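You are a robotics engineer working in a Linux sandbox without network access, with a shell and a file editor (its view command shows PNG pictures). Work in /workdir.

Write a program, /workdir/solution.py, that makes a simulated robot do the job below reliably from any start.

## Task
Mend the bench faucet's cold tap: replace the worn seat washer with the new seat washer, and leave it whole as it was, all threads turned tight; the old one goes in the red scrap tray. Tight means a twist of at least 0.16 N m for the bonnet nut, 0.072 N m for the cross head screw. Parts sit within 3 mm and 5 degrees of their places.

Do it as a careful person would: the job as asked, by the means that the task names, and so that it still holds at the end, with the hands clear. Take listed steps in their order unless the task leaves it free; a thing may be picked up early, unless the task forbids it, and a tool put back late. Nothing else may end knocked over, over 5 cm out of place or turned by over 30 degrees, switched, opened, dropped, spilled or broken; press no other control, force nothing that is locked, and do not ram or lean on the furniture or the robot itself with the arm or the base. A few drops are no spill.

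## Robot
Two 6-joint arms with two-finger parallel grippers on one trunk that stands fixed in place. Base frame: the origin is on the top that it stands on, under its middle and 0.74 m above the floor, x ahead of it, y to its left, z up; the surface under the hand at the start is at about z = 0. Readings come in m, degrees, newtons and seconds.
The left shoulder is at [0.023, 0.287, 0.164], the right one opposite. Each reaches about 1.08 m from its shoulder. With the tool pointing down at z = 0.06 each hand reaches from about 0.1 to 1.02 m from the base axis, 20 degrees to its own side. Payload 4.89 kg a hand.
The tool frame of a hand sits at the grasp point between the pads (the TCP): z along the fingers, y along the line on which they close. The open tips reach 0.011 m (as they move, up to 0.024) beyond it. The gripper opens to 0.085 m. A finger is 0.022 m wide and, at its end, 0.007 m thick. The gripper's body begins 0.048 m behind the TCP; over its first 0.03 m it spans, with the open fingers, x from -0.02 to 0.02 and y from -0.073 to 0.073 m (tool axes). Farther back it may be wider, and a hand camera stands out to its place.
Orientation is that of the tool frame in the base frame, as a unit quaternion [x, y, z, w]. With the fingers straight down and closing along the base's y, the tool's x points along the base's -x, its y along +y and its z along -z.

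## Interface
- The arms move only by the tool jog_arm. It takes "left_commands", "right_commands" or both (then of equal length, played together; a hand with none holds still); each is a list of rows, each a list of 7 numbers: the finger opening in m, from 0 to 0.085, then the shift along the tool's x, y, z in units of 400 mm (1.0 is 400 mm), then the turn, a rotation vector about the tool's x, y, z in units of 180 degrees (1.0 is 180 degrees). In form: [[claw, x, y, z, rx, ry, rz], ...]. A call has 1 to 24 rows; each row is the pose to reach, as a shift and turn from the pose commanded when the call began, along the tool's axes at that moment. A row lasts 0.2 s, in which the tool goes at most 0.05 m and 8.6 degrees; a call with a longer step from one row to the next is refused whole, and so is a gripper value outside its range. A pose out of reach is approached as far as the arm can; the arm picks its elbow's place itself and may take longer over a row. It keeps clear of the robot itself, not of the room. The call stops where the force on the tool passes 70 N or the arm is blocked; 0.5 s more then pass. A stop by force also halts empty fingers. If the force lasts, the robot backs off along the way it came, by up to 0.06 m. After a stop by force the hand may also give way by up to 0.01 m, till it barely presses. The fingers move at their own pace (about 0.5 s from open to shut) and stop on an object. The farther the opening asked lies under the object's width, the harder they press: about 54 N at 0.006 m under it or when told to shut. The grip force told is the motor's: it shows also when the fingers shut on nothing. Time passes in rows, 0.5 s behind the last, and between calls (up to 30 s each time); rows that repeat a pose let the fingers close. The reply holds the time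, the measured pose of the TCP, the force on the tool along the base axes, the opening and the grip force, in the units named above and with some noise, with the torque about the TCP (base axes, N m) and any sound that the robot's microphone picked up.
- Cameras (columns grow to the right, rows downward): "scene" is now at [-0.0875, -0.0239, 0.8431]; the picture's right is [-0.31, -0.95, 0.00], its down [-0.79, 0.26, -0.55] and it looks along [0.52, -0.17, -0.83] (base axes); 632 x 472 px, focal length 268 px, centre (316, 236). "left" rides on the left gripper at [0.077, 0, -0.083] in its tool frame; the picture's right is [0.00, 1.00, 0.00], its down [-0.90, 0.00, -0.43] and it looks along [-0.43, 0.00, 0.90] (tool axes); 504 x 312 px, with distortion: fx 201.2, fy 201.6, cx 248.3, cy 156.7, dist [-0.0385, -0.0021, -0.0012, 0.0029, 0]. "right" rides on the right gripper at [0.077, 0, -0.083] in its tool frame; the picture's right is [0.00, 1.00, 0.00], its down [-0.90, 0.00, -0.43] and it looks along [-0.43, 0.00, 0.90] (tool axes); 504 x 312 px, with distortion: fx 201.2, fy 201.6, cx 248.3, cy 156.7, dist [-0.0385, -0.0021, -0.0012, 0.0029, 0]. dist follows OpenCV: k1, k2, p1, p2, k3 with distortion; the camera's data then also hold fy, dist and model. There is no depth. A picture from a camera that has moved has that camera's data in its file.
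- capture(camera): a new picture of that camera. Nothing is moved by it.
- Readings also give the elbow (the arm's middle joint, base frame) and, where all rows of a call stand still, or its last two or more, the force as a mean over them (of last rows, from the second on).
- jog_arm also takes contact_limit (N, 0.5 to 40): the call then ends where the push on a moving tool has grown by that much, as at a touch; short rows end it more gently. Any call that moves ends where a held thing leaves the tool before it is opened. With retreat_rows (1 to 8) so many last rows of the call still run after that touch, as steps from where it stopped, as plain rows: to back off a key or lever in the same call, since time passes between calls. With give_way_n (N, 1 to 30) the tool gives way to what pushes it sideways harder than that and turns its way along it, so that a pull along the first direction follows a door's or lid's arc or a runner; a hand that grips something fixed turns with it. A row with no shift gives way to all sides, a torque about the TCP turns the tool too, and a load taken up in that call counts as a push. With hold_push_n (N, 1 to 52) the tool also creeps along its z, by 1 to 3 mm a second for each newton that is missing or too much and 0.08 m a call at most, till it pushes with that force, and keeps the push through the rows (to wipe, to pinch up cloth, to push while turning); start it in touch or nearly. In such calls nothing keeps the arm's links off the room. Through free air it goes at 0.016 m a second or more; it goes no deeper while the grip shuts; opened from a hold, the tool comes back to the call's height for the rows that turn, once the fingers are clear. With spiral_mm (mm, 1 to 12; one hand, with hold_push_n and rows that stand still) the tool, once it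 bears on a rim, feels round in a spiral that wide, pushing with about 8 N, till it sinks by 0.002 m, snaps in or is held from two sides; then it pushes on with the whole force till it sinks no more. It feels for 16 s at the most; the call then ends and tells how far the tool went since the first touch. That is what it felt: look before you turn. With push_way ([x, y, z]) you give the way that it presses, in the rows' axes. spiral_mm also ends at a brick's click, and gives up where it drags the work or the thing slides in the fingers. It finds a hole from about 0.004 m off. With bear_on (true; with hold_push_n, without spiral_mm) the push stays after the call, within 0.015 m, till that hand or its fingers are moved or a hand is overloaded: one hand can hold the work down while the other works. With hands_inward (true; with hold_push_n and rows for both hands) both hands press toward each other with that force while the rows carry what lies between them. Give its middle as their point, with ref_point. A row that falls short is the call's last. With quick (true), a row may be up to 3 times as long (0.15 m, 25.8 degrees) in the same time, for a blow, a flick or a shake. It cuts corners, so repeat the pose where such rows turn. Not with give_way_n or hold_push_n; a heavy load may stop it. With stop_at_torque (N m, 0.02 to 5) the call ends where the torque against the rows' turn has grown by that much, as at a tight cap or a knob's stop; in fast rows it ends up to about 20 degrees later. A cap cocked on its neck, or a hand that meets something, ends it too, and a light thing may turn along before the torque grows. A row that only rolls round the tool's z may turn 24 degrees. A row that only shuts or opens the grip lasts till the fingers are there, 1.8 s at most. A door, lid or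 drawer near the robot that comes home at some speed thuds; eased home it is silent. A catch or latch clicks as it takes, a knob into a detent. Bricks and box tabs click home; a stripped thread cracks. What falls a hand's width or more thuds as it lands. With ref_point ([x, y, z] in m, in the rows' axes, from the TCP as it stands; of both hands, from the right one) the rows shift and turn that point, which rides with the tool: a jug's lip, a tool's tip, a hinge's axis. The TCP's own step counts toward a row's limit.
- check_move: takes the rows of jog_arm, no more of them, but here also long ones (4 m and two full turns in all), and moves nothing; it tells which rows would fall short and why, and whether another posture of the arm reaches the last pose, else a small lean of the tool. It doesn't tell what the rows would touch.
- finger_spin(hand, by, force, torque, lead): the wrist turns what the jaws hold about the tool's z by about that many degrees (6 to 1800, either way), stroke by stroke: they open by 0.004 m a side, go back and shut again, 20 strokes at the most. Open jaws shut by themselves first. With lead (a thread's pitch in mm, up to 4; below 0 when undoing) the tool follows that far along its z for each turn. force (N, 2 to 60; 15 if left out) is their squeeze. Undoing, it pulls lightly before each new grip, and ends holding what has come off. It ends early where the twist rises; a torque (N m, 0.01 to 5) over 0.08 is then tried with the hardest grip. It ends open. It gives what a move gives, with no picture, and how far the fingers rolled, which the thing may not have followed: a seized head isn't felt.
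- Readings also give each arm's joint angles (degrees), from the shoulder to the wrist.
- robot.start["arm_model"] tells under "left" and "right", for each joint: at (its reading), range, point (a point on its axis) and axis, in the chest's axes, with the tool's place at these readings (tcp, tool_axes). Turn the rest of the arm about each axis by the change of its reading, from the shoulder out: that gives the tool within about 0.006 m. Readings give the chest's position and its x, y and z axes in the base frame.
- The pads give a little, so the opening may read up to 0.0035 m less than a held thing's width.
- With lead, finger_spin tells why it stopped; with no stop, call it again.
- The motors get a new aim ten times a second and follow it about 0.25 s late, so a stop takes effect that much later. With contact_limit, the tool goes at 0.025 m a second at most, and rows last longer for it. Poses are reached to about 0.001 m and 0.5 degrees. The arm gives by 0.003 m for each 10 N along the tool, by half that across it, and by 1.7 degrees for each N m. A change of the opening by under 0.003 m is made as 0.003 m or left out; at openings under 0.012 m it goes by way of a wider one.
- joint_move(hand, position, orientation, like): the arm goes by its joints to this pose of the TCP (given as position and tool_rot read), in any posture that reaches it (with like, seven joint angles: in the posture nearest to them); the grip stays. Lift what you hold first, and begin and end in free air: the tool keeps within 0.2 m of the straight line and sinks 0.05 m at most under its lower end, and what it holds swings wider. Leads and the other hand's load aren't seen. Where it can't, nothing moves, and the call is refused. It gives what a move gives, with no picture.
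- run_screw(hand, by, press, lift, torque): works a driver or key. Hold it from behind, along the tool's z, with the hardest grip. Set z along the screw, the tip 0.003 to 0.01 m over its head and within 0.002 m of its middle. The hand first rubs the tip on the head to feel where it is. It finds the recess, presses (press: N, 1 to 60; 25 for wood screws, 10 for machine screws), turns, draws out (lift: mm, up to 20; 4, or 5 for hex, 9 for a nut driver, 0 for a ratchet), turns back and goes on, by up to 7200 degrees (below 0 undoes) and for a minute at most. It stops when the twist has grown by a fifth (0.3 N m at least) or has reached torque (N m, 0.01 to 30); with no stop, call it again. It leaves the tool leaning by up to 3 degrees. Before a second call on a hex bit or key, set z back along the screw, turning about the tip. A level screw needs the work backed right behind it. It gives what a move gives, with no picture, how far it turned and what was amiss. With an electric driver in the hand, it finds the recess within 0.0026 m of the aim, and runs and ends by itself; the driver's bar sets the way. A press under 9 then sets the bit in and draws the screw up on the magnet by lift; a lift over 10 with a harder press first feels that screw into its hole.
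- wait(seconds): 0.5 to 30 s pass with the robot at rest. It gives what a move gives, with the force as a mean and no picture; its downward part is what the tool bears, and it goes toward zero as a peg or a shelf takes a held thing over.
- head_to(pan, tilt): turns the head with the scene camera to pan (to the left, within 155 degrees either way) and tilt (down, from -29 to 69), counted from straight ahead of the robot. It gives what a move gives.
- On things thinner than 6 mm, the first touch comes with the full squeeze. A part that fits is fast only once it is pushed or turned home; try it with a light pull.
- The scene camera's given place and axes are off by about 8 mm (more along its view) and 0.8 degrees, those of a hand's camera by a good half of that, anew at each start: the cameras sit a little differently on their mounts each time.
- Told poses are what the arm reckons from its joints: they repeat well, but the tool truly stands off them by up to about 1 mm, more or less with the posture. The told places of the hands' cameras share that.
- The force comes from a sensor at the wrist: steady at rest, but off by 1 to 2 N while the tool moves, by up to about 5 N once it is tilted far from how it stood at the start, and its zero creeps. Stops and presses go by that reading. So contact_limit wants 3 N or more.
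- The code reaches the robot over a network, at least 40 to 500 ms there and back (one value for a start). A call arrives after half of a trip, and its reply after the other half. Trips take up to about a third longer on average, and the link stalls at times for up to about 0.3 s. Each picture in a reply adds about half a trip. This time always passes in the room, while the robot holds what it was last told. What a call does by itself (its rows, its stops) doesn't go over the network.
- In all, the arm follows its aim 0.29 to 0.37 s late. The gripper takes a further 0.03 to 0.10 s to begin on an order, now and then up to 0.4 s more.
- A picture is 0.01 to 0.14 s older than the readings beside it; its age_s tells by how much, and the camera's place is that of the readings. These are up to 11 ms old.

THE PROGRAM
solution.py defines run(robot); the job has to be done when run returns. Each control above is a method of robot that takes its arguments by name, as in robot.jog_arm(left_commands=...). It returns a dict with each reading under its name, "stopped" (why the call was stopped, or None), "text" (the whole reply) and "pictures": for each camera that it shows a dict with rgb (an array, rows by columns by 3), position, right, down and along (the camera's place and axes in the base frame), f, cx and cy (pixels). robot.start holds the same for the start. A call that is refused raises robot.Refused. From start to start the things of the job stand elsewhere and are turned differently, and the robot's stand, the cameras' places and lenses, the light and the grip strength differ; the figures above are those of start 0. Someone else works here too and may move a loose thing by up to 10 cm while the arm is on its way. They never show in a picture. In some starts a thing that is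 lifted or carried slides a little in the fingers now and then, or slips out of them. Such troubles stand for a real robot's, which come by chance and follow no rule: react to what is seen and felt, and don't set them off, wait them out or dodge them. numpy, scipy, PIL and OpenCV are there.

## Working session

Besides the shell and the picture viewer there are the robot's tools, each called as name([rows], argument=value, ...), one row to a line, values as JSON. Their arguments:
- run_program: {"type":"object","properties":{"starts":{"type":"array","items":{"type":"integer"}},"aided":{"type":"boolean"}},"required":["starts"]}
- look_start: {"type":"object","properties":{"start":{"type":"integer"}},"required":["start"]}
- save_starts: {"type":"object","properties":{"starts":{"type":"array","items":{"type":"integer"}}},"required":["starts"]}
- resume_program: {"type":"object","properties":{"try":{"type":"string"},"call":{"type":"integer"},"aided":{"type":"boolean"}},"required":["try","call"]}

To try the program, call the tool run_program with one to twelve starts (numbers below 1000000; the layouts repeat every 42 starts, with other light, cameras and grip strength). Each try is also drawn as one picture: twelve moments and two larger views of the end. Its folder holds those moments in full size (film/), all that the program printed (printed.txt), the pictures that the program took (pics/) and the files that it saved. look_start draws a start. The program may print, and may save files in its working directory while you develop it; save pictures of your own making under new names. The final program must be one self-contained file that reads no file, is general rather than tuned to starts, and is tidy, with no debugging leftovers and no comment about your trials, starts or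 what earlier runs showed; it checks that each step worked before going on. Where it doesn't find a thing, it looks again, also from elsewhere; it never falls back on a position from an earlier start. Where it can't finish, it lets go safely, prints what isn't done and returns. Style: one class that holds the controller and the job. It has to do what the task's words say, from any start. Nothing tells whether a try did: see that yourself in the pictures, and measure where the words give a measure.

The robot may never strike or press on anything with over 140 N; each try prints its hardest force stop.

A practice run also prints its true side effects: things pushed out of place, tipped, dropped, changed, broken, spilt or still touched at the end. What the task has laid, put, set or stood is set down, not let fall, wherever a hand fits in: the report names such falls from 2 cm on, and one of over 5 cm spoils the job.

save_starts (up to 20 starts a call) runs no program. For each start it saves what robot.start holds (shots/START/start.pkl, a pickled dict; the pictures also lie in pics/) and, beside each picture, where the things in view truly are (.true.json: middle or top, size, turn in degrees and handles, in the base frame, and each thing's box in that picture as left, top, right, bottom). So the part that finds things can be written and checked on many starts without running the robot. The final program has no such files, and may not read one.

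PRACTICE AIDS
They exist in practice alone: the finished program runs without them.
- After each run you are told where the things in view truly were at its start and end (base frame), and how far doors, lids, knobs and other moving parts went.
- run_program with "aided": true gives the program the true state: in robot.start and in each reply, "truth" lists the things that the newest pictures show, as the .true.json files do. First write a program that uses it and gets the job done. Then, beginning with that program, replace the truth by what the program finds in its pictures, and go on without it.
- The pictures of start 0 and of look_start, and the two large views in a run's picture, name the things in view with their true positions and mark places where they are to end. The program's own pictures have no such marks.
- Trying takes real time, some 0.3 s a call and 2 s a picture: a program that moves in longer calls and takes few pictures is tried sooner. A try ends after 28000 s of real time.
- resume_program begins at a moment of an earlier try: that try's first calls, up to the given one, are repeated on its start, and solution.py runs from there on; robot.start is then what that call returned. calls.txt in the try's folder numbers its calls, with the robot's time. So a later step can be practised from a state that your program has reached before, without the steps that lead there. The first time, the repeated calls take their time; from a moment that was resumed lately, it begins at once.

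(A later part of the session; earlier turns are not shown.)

```bash
cd /workdir && sed -n 900,1371p core.py
```

```text
            if distance(seen.foot, self.loose[part].foot) > 0.02:
                failed, looks = [], 0
            self.loose[part], hand, looks = seen, self.hand, looks + 1
            better = self.plan_grip(part, failed)
            changed = distance(better, pose) > 0.012 or any(abs(better - pose)[3:] > 10)
            if hand != self.hand or changed and looks < 3:
                continue
            if changed:
                self.travel(shifted(better, back=0.06))
            self.open_for(part, spare)
            self.settle(shifted(better, back=0.055))
            with suppress(OutOfReach):
                self.feel(better)
            if np.linalg.norm(self.reading("position") - better[:3]) < 0.004 and self.close_on(part):
                return
            failed.append(better[3])
            looks = 0
            self.open_for(part, spare)
            self.move(shifted(self.measured_pose(), back=0.05), step=0.015)
        raise RuntimeError(f"the {part.name} can't be gripped")

    def shift_loose(self, lean):
        """Carries the part just gripped to a free spot and sets it down at this lean. Gives the hand's yaw there."""
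        part, held = self.held, self.measured_pose()
        middle = min(part.width, part.length) / 2 * UP
        offset = (self.loose[part].foot + middle - held[:3]) @ frame(held)
        self.move(shifted(held, up=0.008, back=0.01), step=0.005)
        for spot in self.free_spots():
            for yaw in self.yaws_at(spot, held[3], 30, near=held[3]):
                pose = np.r_[spot + middle + 0.001 * UP - frame((0, 0, 0, yaw, lean)) @ offset, yaw, lean]
                if self.clearance_above(self.hand, pose)[0] > (MARGIN if lean < 60 else LEAST_MARGIN) and self.route(pose):
                    self.set_down(pose)
                    self.loose[part] = Place(spot)
                    return yaw
        raise RuntimeError(f"there is no room for the {part.name}")

    def round_at(self, part, pose):
        """Shuts again at this pose, which centres the part along the closing line. True if on its round sides."""
        self.open_for(part, max(0, part.length - part.width) + 0.025)
        self.turn_to(pose[3])
        self.settle(pose)
        self.close_on(part)
        return self.holds_round_sides(part)

    def take_loose(self, part):
        """Ends with the worker holding the part upright and centred between its fingers."""
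        for _ in range(8):
            self.grip_loose(part)
            pose, foot = self.measured_pose(), self.loose[part].foot
            if self.hand != self.worker or abs(pose[4]) > 2 or not self.is_free(foot, part):
                self.shift_loose(pose[4])
                continue
            self.loose[part] = Place(pose[:3] * [1, 1, 0])
            yaws = [self.yaws_at(pose, pose[3] + turn, 180, near=pose[3])[0] for turn in (90, 0, 135, 45)]
            if part is CARTRIDGE and self.upend_cartridge(*yaws[:2]):
                continue
            round_at = lambda yaws: [yaw for yaw in yaws if self.round_at(part, pose_at(pose, part.hang, yaw))]
            sides = round_at(yaws[:2]) or round_at(yaws[2:])
            if len(sides) == 2 and (part is not NUT or self.find_flats(NUT)):
                return
            self.let_be(part)
            if len(sides) == 1:
                self.upend(part, sides[0])
        raise RuntimeError(f"the {part.name} can't be stood upright")

    def find_flats(self, part):
        """Shuts on a six-sided part, at other yaws if need be, until the pads lie on two flats."""
        pose = self.pose
        for turn in (0, 20, -20, 40):
            self.open_for(part)
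            self.turn_to(pose[3] + turn)
            if not self.close_on(part) or self.reading("finger_gap") < part.width + 0.0005:
                return self.held is not None
        return True

    def let_be(self, part):
        self.open_for(part, 0.04)
        self.rise(0.06)

    def upend_cartridge(self, aside, across):
        """Looks along the last grip's closing line to see which way the brass stem points. False if that is up."""
        foot = self.loose[CARTRIDGE].foot
        self.let_be(CARTRIDGE)
        self.turn_to(aside)
        view = self.plan_view(self.snap(), foot, 0.005, 0.025, 0.0005)
        stem = np.median(view["places"][view["brown"] > np.percentile(view["brown"], 97)], 0) - foot
        if abs(stem @ unit(aside)) > 0.008:
            self.feel(pose_at(foot, CARTRIDGE.hang, aside))
            return False
        yaw = across + 180 * (stem @ unit(across) > 0)
        self.loose[CARTRIDGE] = Place(foot + (stem @ unit(yaw) + 0.014) * unit(yaw))
        self.upend(CARTRIDGE, yaw)
        return True

    def upend(self, part, yaw):
        """Takes a part by its round sides and tips it by a quarter turn, the end on the camera's side going up."""
        foot, pad = self.loose[part].foot, min(0, part.length / 2 - 0.0115)
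        middle = self.heading(self.hand, foot)
        near = middle + np.clip((yaw - middle + 180) % 360 - 180, 8 - WRIST_RANGE, WRIST_RANGE - 8)
        for lean in (-15, 0) if part.width > 0.02 else (0,):
            pose = self.pinch(foot, [near], lean, pad)[0]
            if self.route(shifted(pose, up=0.05), pose):
                self.travel(shifted(pose, up=0.05))
                self.open_for(part, 0.03)
                if self.feel(pose) and self.close_on(part):
                    return self.shift_loose(66)
                self.let_be(part)
        return yaw

    def take_afresh(self, part):
        """Puts the held part down and takes it again; a cap or nut that has tumbled is stood on its other end."""
        self.park()
        yaw = self.parked.pop(part)[3]
        if part in self.dropped and part in (CAP, NUT):
            self.upend(part, self.upend(part, yaw))
        self.pick_up(part)

    def retrieve(self, part):
        """Finds a part that has slipped out, back on the tap or on the bench, and stands it on the mat."""
        self.loose.pop(part, None)
        self.open_for(part)
        self.rise(0.04)
        with suppress(Missed):
            if distance(self.pose, self.tap) < 0.1:
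                self.take_off_nut() if part is NUT else self.take_off(part)
        if part not in self.loose:
            self.search_part(part)
        self.lay_ready(part)

    # -------------------------------------------------------------- the driver

    def locate_driver(self, yaw):
        """Two sightings a quarter turn apart: the driver stands where their upright planes cross."""
        self.open_wide()
        for _ in range(4):
            yaws = self.yaws_at(self.driver, yaw + 90, 180, near=yaw)[:1] + [yaw]
            planes = []
            for look in yaws:
                self.travel(pose_at(self.driver, 0.22, look))
                picture = self.snap()
                middle = self.find_driver(picture, self.driver, 0.15, 0.0005)
                if middle is not None:
                    normal = np.cross(middle - self.camera(picture)[0], UP)[:2]
                    planes.append((normal, normal @ middle[:2], middle))
            if len(planes) < 2:
                self.driver = self.search(self.find_driver, "screwdriver")
            elif max(distance(plane[2], self.driver) for plane in planes) > 0.025:
                self.driver = planes[1][2]
            else:
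                self.driver = np.r_[np.linalg.solve([p[0] for p in planes], [p[1] for p in planes]), 0]
                return
        raise RuntimeError("the screwdriver can't be located")

    def take_driver(self):
        """Draws the driver from its stand by two flats of its handle, and notes where its tip is."""
        for _ in range(4):
            yaw = self.yaws_at(self.driver, self.driver_yaw, 60)[0]
            self.locate_driver(yaw)
            self.open_for(DRIVER)
            self.settle(pose_at(self.driver, 0.19, yaw))
            if self.feel(pose_at(self.driver, DRIVER.foot + DRIVER.hang, yaw), force=5) and self.find_flats(DRIVER):
                break
            self.open_for(DRIVER)
            self.rise(0.08)
        else:
            raise RuntimeError("the screwdriver can't be gripped")
        gripped = self.measured_pose()
        self.driver_yaw = gripped[3]
        self.feel(shifted(gripped, up=0.05), force=10)
        self.move(shifted(gripped, up=0.11))
        hole = self.find_stand_hole(gripped)
        if hole is not None:
            self.driver = hole
        self.tip = np.array([(self.driver - gripped[:3]) @ frame(gripped)[:, 0], 0, DRIVER.hang])

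    def tip_over(self, place, height, yaw):
        """The upright pose that has the driver's tip at this place and height."""
        return np.r_[np.r_[place[:2], height] - frame((0, 0, 0, yaw, 0)) @ self.tip, yaw, 0]

    def return_driver(self):
        """Slides the driver back into its stand, turned as it was."""
        for radius in (0.0025, 0.005):
            self.travel(self.tip_over(self.driver, STAND_TOP + 0.07, self.driver_yaw))
            hole = self.find_stand_hole(self.driver)
            if hole is not None:
                self.driver = hole
            for shift in [np.zeros(3), *(radius * unit(self.driver_yaw + np.array([0, 180, 60, 240, 120, 300])))]:
                pose = self.tip_over(self.driver + shift, DRIVER.foot, self.driver_yaw)
                if self.touch_down(pose, STAND_TOP + 0.014 - DRIVER.foot) < 0.02:
                    self.open_for(DRIVER)
                    self.rise(0.07)
                    return
                self.rise(0.008)
        raise RuntimeError("the screwdriver doesn't go into its stand")

    def gauge_tip(self, yaw):
        """Touches the handle's top with the tip, which tells how far the driver has slid in the fingers."""
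        slid = self.touch_down(self.tip_over(self.tap + 0.0135 * unit(yaw + 90), HANDLE_TOP, yaw), 0.02, 0.008)
        if slid < -0.007:
            raise RuntimeError("the driver's tip doesn't meet the handle")
        self.tip[2] += slid
        self.rise(0.018)
        return slid

    def screw_stroke(self, start, turn, level, **options):
        """Sets the tip on the screw at a yaw and turns it. True if the tip has ended in the recess."""
        self.settle(self.tip_over(self.tap, level + 0.012, start))
        self.follow(shifted(self.pose, up=-0.0145), step=0.004)
        if self.height() - self.tip[2] > level + 0.004:
            return False
        rise = SCREW_PITCH * turn / 360
        self.roll(turn, up=rise, pivot=self.tip, **options)
        tip = self.reading("position") + self.measured_axes() @ self.tip
        engaged = tip[2] < level + rise + 0.0015
        if engaged:
            self.tip[:2] += 0.7 * ((self.tap - tip) * [1, 1, 0] @ self.measured_axes())[:2]
        return engaged

    def lift_tip(self):
        self.follow(shifted(self.pose, up=self.height() + 0.012 - self.pose[2]), step=0.005)

    def screw_strokes(self, sense, level, **options):
        """Turns the screw stroke after stroke, feeling for the recess; gives its height after each."""
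        start = self.heading(self.hand, self.tap) - sense * (WRIST_RANGE - 10)
        self.travel(self.tip_over(self.tap, FAUCET_TOP + 0.03, start))
        self.gauge_tip(start)
        trials = [(0, 0), (1, 0), (-1, 0), (0, 1), (0, -1), (2, 0), (-2, 0), (1, 1), (-1, -1), (1, -1), (-1, 1),
                  (3, 0), (-3, 0), (2, 1), (-2, -1), (2, -1), (-2, 1)]
        misses, guess = 0, self.tip[:2].copy()
        for _ in range(45):
            engaged = self.screw_stroke(start, 270 * sense, level, **options)
            if engaged:
                level = self.height() - self.tip[2]
                misses, guess = 0, self.tip[:2].copy()
                yield level
            self.lift_tip()
            self.roll(start - self.pose[3], pivot=self.tip)
            if not engaged and self.gauge_tip(start) < 0.001:
                misses += 1
                self.tip[:2] = guess + 0.0015 * np.array(trials[misses % len(trials)])
                if misses == len(trials):
                    break
        raise RuntimeError("the driver doesn't get hold of the screw")

    def twist(self):
        """Torque about the vertical; positive where the hand turns clockwise against something."""
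        return self.reading("torque")[2]

    def wring(self, target, zero, step, pivot=(0, 0, 0)):
        """Turns on clockwise in small steps. True once the twist is reached, False at the wrist's end."""
        while self.twist() - zero < target:
            if self.pose[3] - step < self.heading(self.hand, self.tap) - WRIST_RANGE:
                return False
            self.roll(-step, pivot=pivot)
        return True

    # ----------------------------------------------------------------- the job

    def survey(self):
        """Looks the bench over with both hands and chooses the arm that has most room for the work."""
        for hand in sorted(SIDE, key=lambda hand: SIDE[hand] * self.reading("position", hand)[1]):
            self.control(hand)
            self.move(np.array(LOOKOUT[hand], float))
        self.control("right")
        pictures = [self.snap()]
        self.hand_over()
        pictures.append(self.snap())
        self.note_taps(*self.search(self.find_caps, "faucet", pictures))
        self.tray = self.search(self.find_tray, "scrap tray", pictures)
        self.driver = self.search(self.find_driver, "screwdriver", pictures)
        self.map_room(pictures)
        self.search_part(NEW_WASHER, pictures[::-1])
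        view = self.plan_view(pictures[1], self.driver, BOARD_TOP, 0.3, 0.003)
        boards = [blob for blob in self.blobs(view, view["wood"], 0.15) if distance(blob.centre, self.driver) < 0.12]
        self.driver_yaw = boards[0].angle + 90 if boards else 0.0
        self.worker = max(SIDE, key=self.merit)
        self.free = [spot for spot in self.free if distance(spot, self.tap) < 0.55 and self.room_at(spot) > MARGIN]

    def merit(self, hand):
        """How much room this arm has between the tap and the driver, and at the tray."""
        places = np.linspace(self.tap[:2], self.driver[:2], 6)
        poses = [pose_at(place, z, self.heading(hand, place)) for place in places for z in (0.2, 0.29)]
        at_tray = self.tray_pose(hand)
        return min(0.07, self.clearance(hand, poses).min()) - (0.035 if at_tray is None else at_tray[4] / 1500)

    def lay_ready(self, part):
        self.take_loose(part)
        self.note_parked(part, self.measured_pose())
        self.open_for(part)
        self.rise(0.05)

    def find_axis(self):
        """Grips the handle from two sides, which centres the hand on it."""
        self.use(self.worker)
        square = self.yaws_at(self.tap, self.tap_yaw, 180)[0]
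        for turn in (30, -30):
            self.grip_at_tap(HANDLE, square + turn)
            self.note_axis()
            self.open_for(HANDLE)
            self.rise(0.06)

    def take_off(self, part):
        self.grip_at_tap(part, self.yaws_at(self.tap, self.tap_yaw, 180)[0])
        if not self.pull_free():
            raise RuntimeError(f"the {part.name} doesn't come off")
        self.park()

    def take_off_handle(self):
        """Undoes the screw, which stays in the handle, and lifts both off."""
        level = SCREW_TIGHT
        for _ in range(3):
            self.take_driver()
            levels = []
            for level in self.screw_strokes(1, level):
                levels.append(level)
                if level > SCREW_TIGHT + SCREW_TRAVEL - 0.0012 and len(levels) > 2 and level < levels[-3] + 0.0006:
                    break
            self.lift_tip()
            self.return_driver()
            self.grip_at_tap(HANDLE, self.yaws_at(self.tap, self.tap_yaw, 180)[0])
            if self.pull_free():
                return self.park()
            self.open_for(HANDLE)
        raise RuntimeError("the handle doesn't come off")

    def regrip_nut(self, yaw):
        height = self.height()
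        self.open_for(NUT)
        self.turn_to(yaw)
        self.settle(pose_at(self.tap, height, yaw))
        if not self.close_on(NUT):
            raise RuntimeError("the bonnet nut is not on the tap")
        self.note_axis()

    def take_off_nut(self):
        start = min(self.yaws_at(self.tap, self.tap_yaw + 90, 60))
        self.grip_at_tap(NUT, start)
        for _ in range(10):
            self.roll(240, up=NUT_PITCH * 240 / 360 + 0.0005)
            self.note_axis()
            if self.height() > NUT.foot + NUT.hang + 0.003 and self.pull_free():
                return self.park()
            self.regrip_nut(start)
        raise RuntimeError("the bonnet nut doesn't come off")

    def take_off_worn_washer(self):
        if self.tray_pose(self.worker) is None:
            self.use(OTHER[self.worker])
        self.grip_at_tap(WORN_WASHER, self.yaws_at(self.tap, self.tap_yaw, 180)[0])
        if not self.pull_free():
            raise RuntimeError("the worn washer doesn't come out")

    def scrap_worn_washer(self):
        """Sets the worn washer down in the tray, once a close look has shown that this still stands there."""
        if not self.held:
            self.pick_up(WORN_WASHER)
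        steady = False
        for _ in range(5):
            pose = self.tray_pose(self.hand)
            if pose is None:
                break
            if steady:
                self.loose[WORN_WASHER] = Place(self.set_down(pose)[:3] * [1, 1, 0])
                return
            self.travel(shifted(pose, up=0.18))
            before = self.tray.centre
            self.tray = self.find_tray(self.snap()) or self.search(self.find_tray, "scrap tray")
            steady = distance(before, self.tray.centre) < 0.02
        raise RuntimeError("the scrap tray is out of reach")

    def tray_pose(self, hand):
        """The most upright pose that has a held washer on the tray's floor, well inside its rim."""
        inside = [self.tray.centre + along * unit(self.tray.angle) + across * unit(self.tray.angle + 90)
                  for along in (0, 0.02, -0.02, 0.035, -0.035) for across in (0, 0.018, -0.018)]
        for lean in (0, 12, 24):
            for place in inside:
                height = 0.008 + FINGER_HALF_WIDTH * np.sin(np.radians(lean))
                poses = np.array([shifted(pose_at(place, height, yaw, lean), back=FINGER_REACH)
                                  for yaw in self.heading(hand, place) + np.arange(-140, 141, 20)])
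                clearance = self.clearance_above(hand, poses)
                if clearance.max() > MARGIN:
                    return poses[np.argmax(np.minimum(clearance, 0.05) - abs(np.arange(15) - 7) * 1e-4)]
        return None

    def refit(self, part):
        self.use(self.worker)
        self.pick_up(part)
        yaw = self.fitted_yaw.get(part, self.yaws_at(self.tap, self.tap_yaw, 180)[0])
        for _ in range(3):
            self.put_on_tap(part, yaw)
            if self.press_home(part):
                return
            self.grip_at_tap(part, yaw)
            if not self.pull_free():
                break
            self.take_afresh(part)
        raise RuntimeError(f"the {part.name} doesn't go home")

    def refit_nut(self):
        self.pick_up(NUT)
        start = self.heading(self.hand, self.tap) + WRIST_RANGE - 10
        self.put_on_tap(NUT, start)
        for _ in range(12):
            zero = self.twist()
            self.follow(shifted(self.pose, up=-0.0012), step=0.002)
            if not self.roll(-240, up=-NUT_PITCH * 240 / 360, stop_at_torque=0.2) or self.twist() - zero > 0.12:
                if self.wring(NUT_TWIST, zero, 2):
                    break
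            self.note_axis()
            self.relax()
            self.regrip_nut(self.yaws_at(self.tap, self.pose[3], 60, near=start)[0])
        else:
            raise RuntimeError("the bonnet nut doesn't get tight")
        self.relax()
        if not self.press_home(NUT):
            raise RuntimeError("the bonnet nut has jammed before it was down")

    def tighten_screw(self):
        self.take_driver()
        zero = self.twist()
        for level in self.screw_strokes(-1, SCREW_TIGHT + SCREW_TRAVEL + 0.0005, stop_at_torque=0.1):
            if level < SCREW_TIGHT + 0.0015 and (self.readings["stopped"] or self.twist() - zero > 0.06):
                self.bear(9)
                if self.wring(SCREW_TWIST, zero, 12, pivot=self.tip):
                    break
        self.relax()
        self.lift_tip()
        self.return_driver()

    def clear_hand(self):
        self.open_wide()
        self.travel(np.array(LOOKOUT[self.hand], float))

    def let_go_safely(self):
        """Puts down whatever is still held and lifts the hand clear."""
        try:
            if self.held is DRIVER:
                self.return_driver()
            elif self.held and self.pull_free():
                self.park()
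            self.held = None
            self.set_fingers(min(OPEN, self.reading("finger_gap") + 0.012))
            self.feel(shifted(self.pose, up=max(0.0, 0.21 - self.pose[2])), force=10)
        except (RuntimeError, self.robot.Refused) as trouble:
            print("Could not clear the hand:", trouble)

    def do_step(self):
        """Does the next step. If a part slips out on the way, getting it back becomes the next one."""
        _, step, arguments = self.todo[0]
        try:
            getattr(self, step)(*arguments)
            self.todo.pop(0)
        except Dropped as drop:
            if drop.part is DRIVER or len(self.dropped) > 5:
                raise
            self.dropped.append(drop.part)
            if step.startswith(("take_off", "lay_ready", "retrieve")):
                self.todo.pop(0)
            self.todo.insert(0, (f"pick up the {drop.part.name}, which has slipped out", "retrieve", (drop.part,)))

    def work(self):
        try:
            while self.todo:
                self.do_step()
            print("The cold tap has its new washer and is whole again.")
        except (RuntimeError, self.robot.Refused) as trouble:
            print(f"Stopped: {trouble}. Not done: {'; '.join(step[0] for step in self.todo)}.")
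            self.let_go_safely()


def run(robot):
    FaucetMender(robot).work()
```

```bash
cd /workdir && cat dev.py build.py edit.py replay.py hook_slip.py hook_data.py
```

```text
# ======================================================================= dev harness
import pickle, os, traceback, time as _time
RESUME = @RESUME@


class Spy:
    """Logs every call and what the truth shows."""
    def __init__(s, robot):
        s.robot, s.start, s.Refused = robot, robot.start, robot.Refused
        s.n, s.job, s.true, s.inhand = 0, None, {}, None
        s.log = open("x_log.txt", "w")
        s.watch(robot.start)
    def say(s, *a):
        print(*a); print(*a, file=s.log, flush=True)
    def watch(s, reply):
        j = s.job
        for o in reply.get("truth") or []:
            if "centre" not in o: continue
            c = np.array(o["centre"]); old = s.true.get(o["name"]); s.true[o["name"]] = o
            if j is None or f"{j.hand}_position" not in reply and old is None: continue
            r = reply if f"{j.hand}_position" in reply else j.readings
            R = Rotation.from_quat(r[f"{j.hand}_tool_rot"]).as_matrix()
            rel = R.T @ (c - r[f"{j.hand}_position"])
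            near = np.hypot(*rel[:2]) < 0.016 and 0 < rel[2] < 0.115
            if old is not None and not near and (np.linalg.norm(c - old["centre"]) > (0.0015 if o["name"] == "bench faucet" else 0.0035) or abs(o.get("tilt", 0) - old.get("tilt", 0)) > 10):
                if o["name"] in ("bench faucet", "faucet parts board", "red scrap tray", "red shop towel", "faucet leaflet") or np.linalg.norm(c - old["centre"]) > 0.008:
                    print("   ~moved", s.n, o["name"], old["centre"], "->", o["centre"], "yaw", old.get("yaw"), o.get("yaw"), "tilt", o.get("tilt"), file=s.log, flush=True)
            if near and j.held and j.held.name.split()[-1] in o["name"] and (j.held.name[:3] in o["name"] or "washer" not in o["name"]):
                now = (o["name"], rel, o.get("tilt"))
                if s.inhand is None or s.inhand[0] != now[0] or np.linalg.norm(s.inhand[1] - rel) > 0.0019 or abs(s.inhand[2] - now[2]) > 2:
                    print("   ~held", s.n, o["name"], (rel * 1000).round(1), "tilt", o.get("tilt"), "(SLID)" if s.inhand and s.inhand[0] == now[0] else "", file=s.log, flush=True)
                    s.inhand = now
        if j is not None and not j.held: s.inhand = None
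    def __getattr__(s, name):
        f = getattr(s.robot, name)
        def call(**k):
            reply = f(**k); s.n += 1
            j = s.job; h = j.hand
            who = "<".join(x.name for x in traceback.extract_stack()[:-1][::-1] if x.name not in ("jog", "follow", "work", "do_step", "g", "pull", "slip_jog", "run", "<module>") and not x.name.startswith(("_run", "run_", "<")))
            if name == "check_move":
                if "short" in reply["text"]: print("%3d check: short %s | %s" % (s.n, who[:60], " ".join(l for l in reply["text"].split("\n") if "short" in l)[:260]), file=s.log, flush=True)
                return reply
            if f"{h}_position" in reply:
                old = j.readings; j.readings = reply; p = j.measured_pose(); j.readings = old
                print("%3d %6.1f %s %7.1f %7.1f %6.1f %6.1f %5.1f F %5.1f %5.1f %5.1f Tz %5.2f g %4.1f %2.0fN %s %s %s" % (s.n, reply["time_s"], h[0], *(p[:3] * 1000), *p[3:], *reply[h + "_force"], reply[h + "_torque"][2], reply[h + "_finger_gap"] * 1000, reply[h + "_gripper_force"], who[:60], reply.get("heard") or "", "STOP" if reply["stopped"] else ""), file=s.log, flush=True)
                st = reply["stopped"] or ""
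                if st and "changed by as much" not in st and "torque" not in st: s.say("   !!", s.n, st[:200])
                if "out of reach" in reply["text"]: s.say("   !!", s.n, [l for l in reply["text"].split("\n") if "out of reach" in l][0][:200])
            else:
                print("%3d %s %s" % (s.n, name, who[:60]), file=s.log, flush=True)
            s.watch(reply)
            return reply
        return call


def run(robot):
    np.set_printoptions(suppress=True, precision=4, linewidth=150)
    spy = Spy(robot)
    job = FaucetMender(spy)
    if RESUME:
        saved = pickle.load(open(RESUME, "rb")); spy.n = saved.pop("n"); spy.true = saved.pop("true")
        parts = {p.name: p for p in globals().values() if isinstance(p, Part)}
        saved["loose"] = {n: Place(v[0]) for n, v in saved["loose"].items()}
        saved["dropped"] = [parts[n] for n in saved.get("dropped", [])]
        for k in ("parked", "fitted_yaw", "loose"): saved[k] = {parts[n]: v for n, v in saved[k].items()}
        for k in ("tray",): saved[k] = saved[k] and Blob(*saved[k])
        saved["held"] = parts.get(saved["held"]); saved["todo"] = job.todo[-saved["todo"]:]
        for ps in saved.get("first_pictures", {}).values():
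            for p in ps: p["layers"] = p["layers"].astype(np.float32)
        job.__dict__.update(saved); job.resync()
    spy.job = job

    class Todo(list):
        def pop(t, i):
            done = list.pop(t, i)
            T = lambda n: np.array(spy.true[n]["centre"]) if n in spy.true else np.full(3, np.nan)
            note = ""
            if done[1] in ("survey", "find_axis", "take_off_nut", "refit_nut"):
                note = "worker %s tap-true %s" % (job.worker, ((job.tap - T("fluted cold handle" if done[1] in ("survey", "find_axis") else "cold stem cartridge"))[:2] * 1000).round(1))
            if done[1] in ("take_off_handle", "tighten_screw"): note = "tip %s" % (job.tip * 1000).round(1)
            print("== call %d t %.0f done: %s %s" % (spy.n, job.readings["time_s"], done[0], note), file=spy.log, flush=True)
            d = {k: v for k, v in job.__dict__.items() if k not in ("robot", "readings", "lookout_shifts") and not callable(v)}
            for k in ("parked", "fitted_yaw"): d[k] = {p.name: v for p, v in d[k].items()}
            d["tray"] = tuple(d["tray"]); d["loose"] = {p.name: tuple(v) for p, v in d["loose"].items()}
            d["dropped"] = [p.name for p in d["dropped"]]
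            d["first_pictures"] = d["first_pictures"] and {h: [{k: v.astype(np.float16) if k == "layers" else v for k, v in p.items() if k != "rgb"} for p in ps] for h, ps in d["first_pictures"].items()}
            d.update(held=job.held and job.held.name, todo=len(t), n=spy.n, true=spy.true)
            pickle.dump(d, open("x_ck%d.pkl" % spy.n, "wb"))
    job.todo = Todo(job.todo)
    def note(name, show):
        f = getattr(job, name)
        def g(*a, **k):
            r = f(*a, **k); print("   ~" + name, show(r, *a), file=spy.log, flush=True); return r
        setattr(job, name, g)
    def seen(r, part, *a):
        t = [o for n, o in spy.true.items() if part.name.split()[-1] in n and (part.name[:3] in n or "washer" not in n)]
        return "%s %s true %s tilt %s yaw %s" % (part.name, r and "%s angle %.0f n=%d err %.1f" % (r.foot, r.angle or 0, len(r.board), 1000 * distance(r.foot, t[0]["centre"]) if t else -1), t and t[0]["centre"], t and t[0].get("tilt"), t and t[0].get("yaw"))
    note("find_part", seen)
    note("press_home", lambda r, part: "%s %s %.1f" % (part.name, r, 1000 * (job.height() - 0.012 - FITS[part].top - FINGER_REACH)))
    plain_pull = job.pull_free
    def pull():
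        if job.held in (CAP, CARTRIDGE, WORN_WASHER):
            z0, pose, last = job.height(), job.pose.copy(), 0
            for f in range(6, 28, 3):
                job.follow(np.r_[pose[:2], z0 + f * GIVE, pose[3:]], step=0.001)
                now = -job.reading("force")[2]
                if now < 0.4 * f: break
                last = now
            print("   ~pull", job.held.name, "held at %.0f" % last, file=spy.log, flush=True)
        return plain_pull()
    job.pull_free = pull
    @HOOK@
    job.work()
import sys
core=open('core.py').read()
if len(sys.argv)>1 and sys.argv[1]=='final': open('solution.py','w').write(core)
else:
    res=repr('/workdir/'+sys.argv[1]) if len(sys.argv)>1 and sys.argv[1]!='-' else 'None'
    hook=open(sys.argv[2]).read().strip().replace('\n','\n    ') if len(sys.argv)>2 else 'pass'
    open('solution.py','w').write(core+open('dev.py').read().replace('@RESUME@',res).replace('@HOOK@',hook))
import re
def swap(name,new,path='core.py'):
    "replace a method (with its decorator) by new text"
    s=open(path).read()
    m=re.search(r'^(    @staticmethod\n)?    def %s\(.*?(?=^    (?:def |@|# ---)|^def |\Z)'%name,s,re.S|re.M)
    assert m,name
    tail='\n\n' if s[m.end():].startswith('def ') else '\n'
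    open(path,'w').write(s[:m.start()]+(new.strip('\n')+'\n'+tail if new.strip() else '')+s[m.end():])
def rep(a,b,path='core.py',n=1):
    s=open(path).read(); assert s.count(a)>=1 and (n==0 or s.count(a)==n),(s.count(a),a)
    open(path,'w').write(s.replace(a,b))
import pickle,json,glob,re,numpy as np,cv2
import core
from core import *
np.set_printoptions(suppress=True,precision=4,linewidth=160)
class Still:
    Refused=ValueError
    def __init__(s): s.start=pickle.load(open('shots/0/start.pkl','rb'))
    def capture(s,camera): return {'pictures':{camera:s.next}}
def job(ck):
    j=FaucetMender(Still()); saved=pickle.load(open(ck,'rb')); saved.pop('n'); j.true=saved.pop('true')
    parts={p.name:p for p in vars(core).values() if isinstance(p,Part)}
    saved['loose']={n:Place(v[0]) for n,v in saved.get('loose',{}).items()}
    for k in ("parked","fitted_yaw","loose"): saved[k]={parts[n]:v for n,v in saved[k].items()}
    saved['tray']=Blob(*saved['tray'][:5])
    saved['held']=parts.get(saved['held']); saved.pop('todo'); j.__dict__.update(saved); return j
def pic(j,f):
    d=json.load(open(f[:-4]+'.json')); d={k:(np.array(v) if isinstance(v,list) else v) for k,v in d.items()}
    d['rgb']=cv2.imread(f)[...,::-1].copy(); j.hand=re.search('(left|right)',f.split('/')[-1]).group(1); j.robot.next=d
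    return j.snap()
def show(view,keys=('wood','mat')):
    l=np.clip(np.exp(view['light'])*110,0,255).astype(np.uint8); im=np.dstack([l,l,l])
    for k,c in zip(keys,(2,1,0)): im[view[k],c]=255
    return im
rng = np.random.default_rng(SEED + int(1e4 * abs(robot.start["left_position"][0] + robot.start["right_position"][1])))
pool = [CAP, NUT, CARTRIDGE, CAP, NUT, CARTRIDGE, NEW_WASHER, WORN_WASHER]
targets = {pool[k] for k in rng.choice(len(pool), 2, replace=False)}
plain_jog = job.jog
def slip_jog(rows, **o):
    rows = np.array(rows, float); part = job.held
    if part in targets and np.abs(rows[-1, 1:4]).max() * 0.4 > 0.025 and rng.random() < 0.17:
        targets.remove(part)
        k = int(rng.integers(len(rows) - 1)); rows = rows[:k + 2]; rows[k:, 0] = job.reading("finger_gap") + 0.005
        job.readings = spy.jog_arm(**{job.hand + "_commands": rows.tolist()}, **o); job.resync()
        job.held = None; job.gap[job.hand] = rows[-1, 0]
        spy.say("   practice drop", spy.n, part.name, job.pose[:3].round(3), "from tap %.3f" % distance(job.pose, job.tap))
        raise Dropped(part)
    return plain_jog(rows, **o)
job.jog = slip_jog
rng = np.random.default_rng(5 + int(1e4 * abs(robot.start["left_position"][0] + robot.start["right_position"][1])))
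samples = []
def drop_here(part):
    job.use(job.worker)
    for _ in range(30):
        r = rng.choice([rng.uniform(0.03, 0.06), rng.uniform(0.06, 0.25)])
        to = job.tap + r * unit(rng.uniform(0, 360))
        if part is DRIVER: to = job.tap + rng.choice([0, rng.uniform(0, 0.8)]) * (job.driver - job.tap) * [1, 1, 0]
        pose = pose_at(to, FAUCET_TOP + part.hang + (0.03 if part is not DRIVER or distance(to, job.tap) > 0 else -0.01), job.pose[3])
        if to[0] > 0.15 and job.route(pose): break
    job.travel(pose); job.held = None; job.set_fingers(OPEN); job.rise(0.06); robot.wait(seconds=2)
    pictures = job.look_round([p["pose"] for p in job.first_pictures[job.hand]])
    slim = lambda ps: [{k: v.astype(np.float16) if k == "layers" else v for k, v in p.items()} for p in ps]
    samples.append(dict(part=part.name, true=dict(spy.true), pictures=slim(pictures), loose={p.name: tuple(v) for p, v in job.loose.items()}))
    pickle.dump(dict(samples=samples, first=slim(job.first_pictures[job.hand]), hand=job.hand, error=job.camera_error[job.hand], tap=job.tap, tap_yaw=job.tap_yaw, driver=job.driver), open("x_data.pkl", "wb"))
    name = [n for n in spy.true if part.name.split()[-1] in n and (part.name[:3] in n or "washer" not in n)]
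    spy.say("   dropped", part.name, name and (spy.true[name[0]]["centre"], spy.true[name[0]].get("tilt")))
    if name: job.loose[part] = Place(np.array(spy.true[name[0]]["centre"]) * [1, 1, 0])
def screw_looks():
    o = spy.true.get("cross head screw")
    if o and o["centre"][2] < 0.02:
        for yaw in job.yaws_at(o["centre"], 0, 120):
            pose = pose_at(o["centre"], 0.07, yaw)
            if job.clearance_above(job.hand, pose)[0] > MARGIN and job.route(pose):
                job.travel(pose); job.snap(); spy.say("   screw look", spy.n, spy.true["cross head screw"])
def last():
    job.take_driver(); drop_here(DRIVER)
job.park = lambda: drop_here(job.held)
job.last, job.screw_looks = last, screw_looks
job.todo[:] = job.todo[:5] + [("screw", "screw_looks", ())] + job.todo[5:8] + [("drop", "park", ()), ("last", "last", ())]
```

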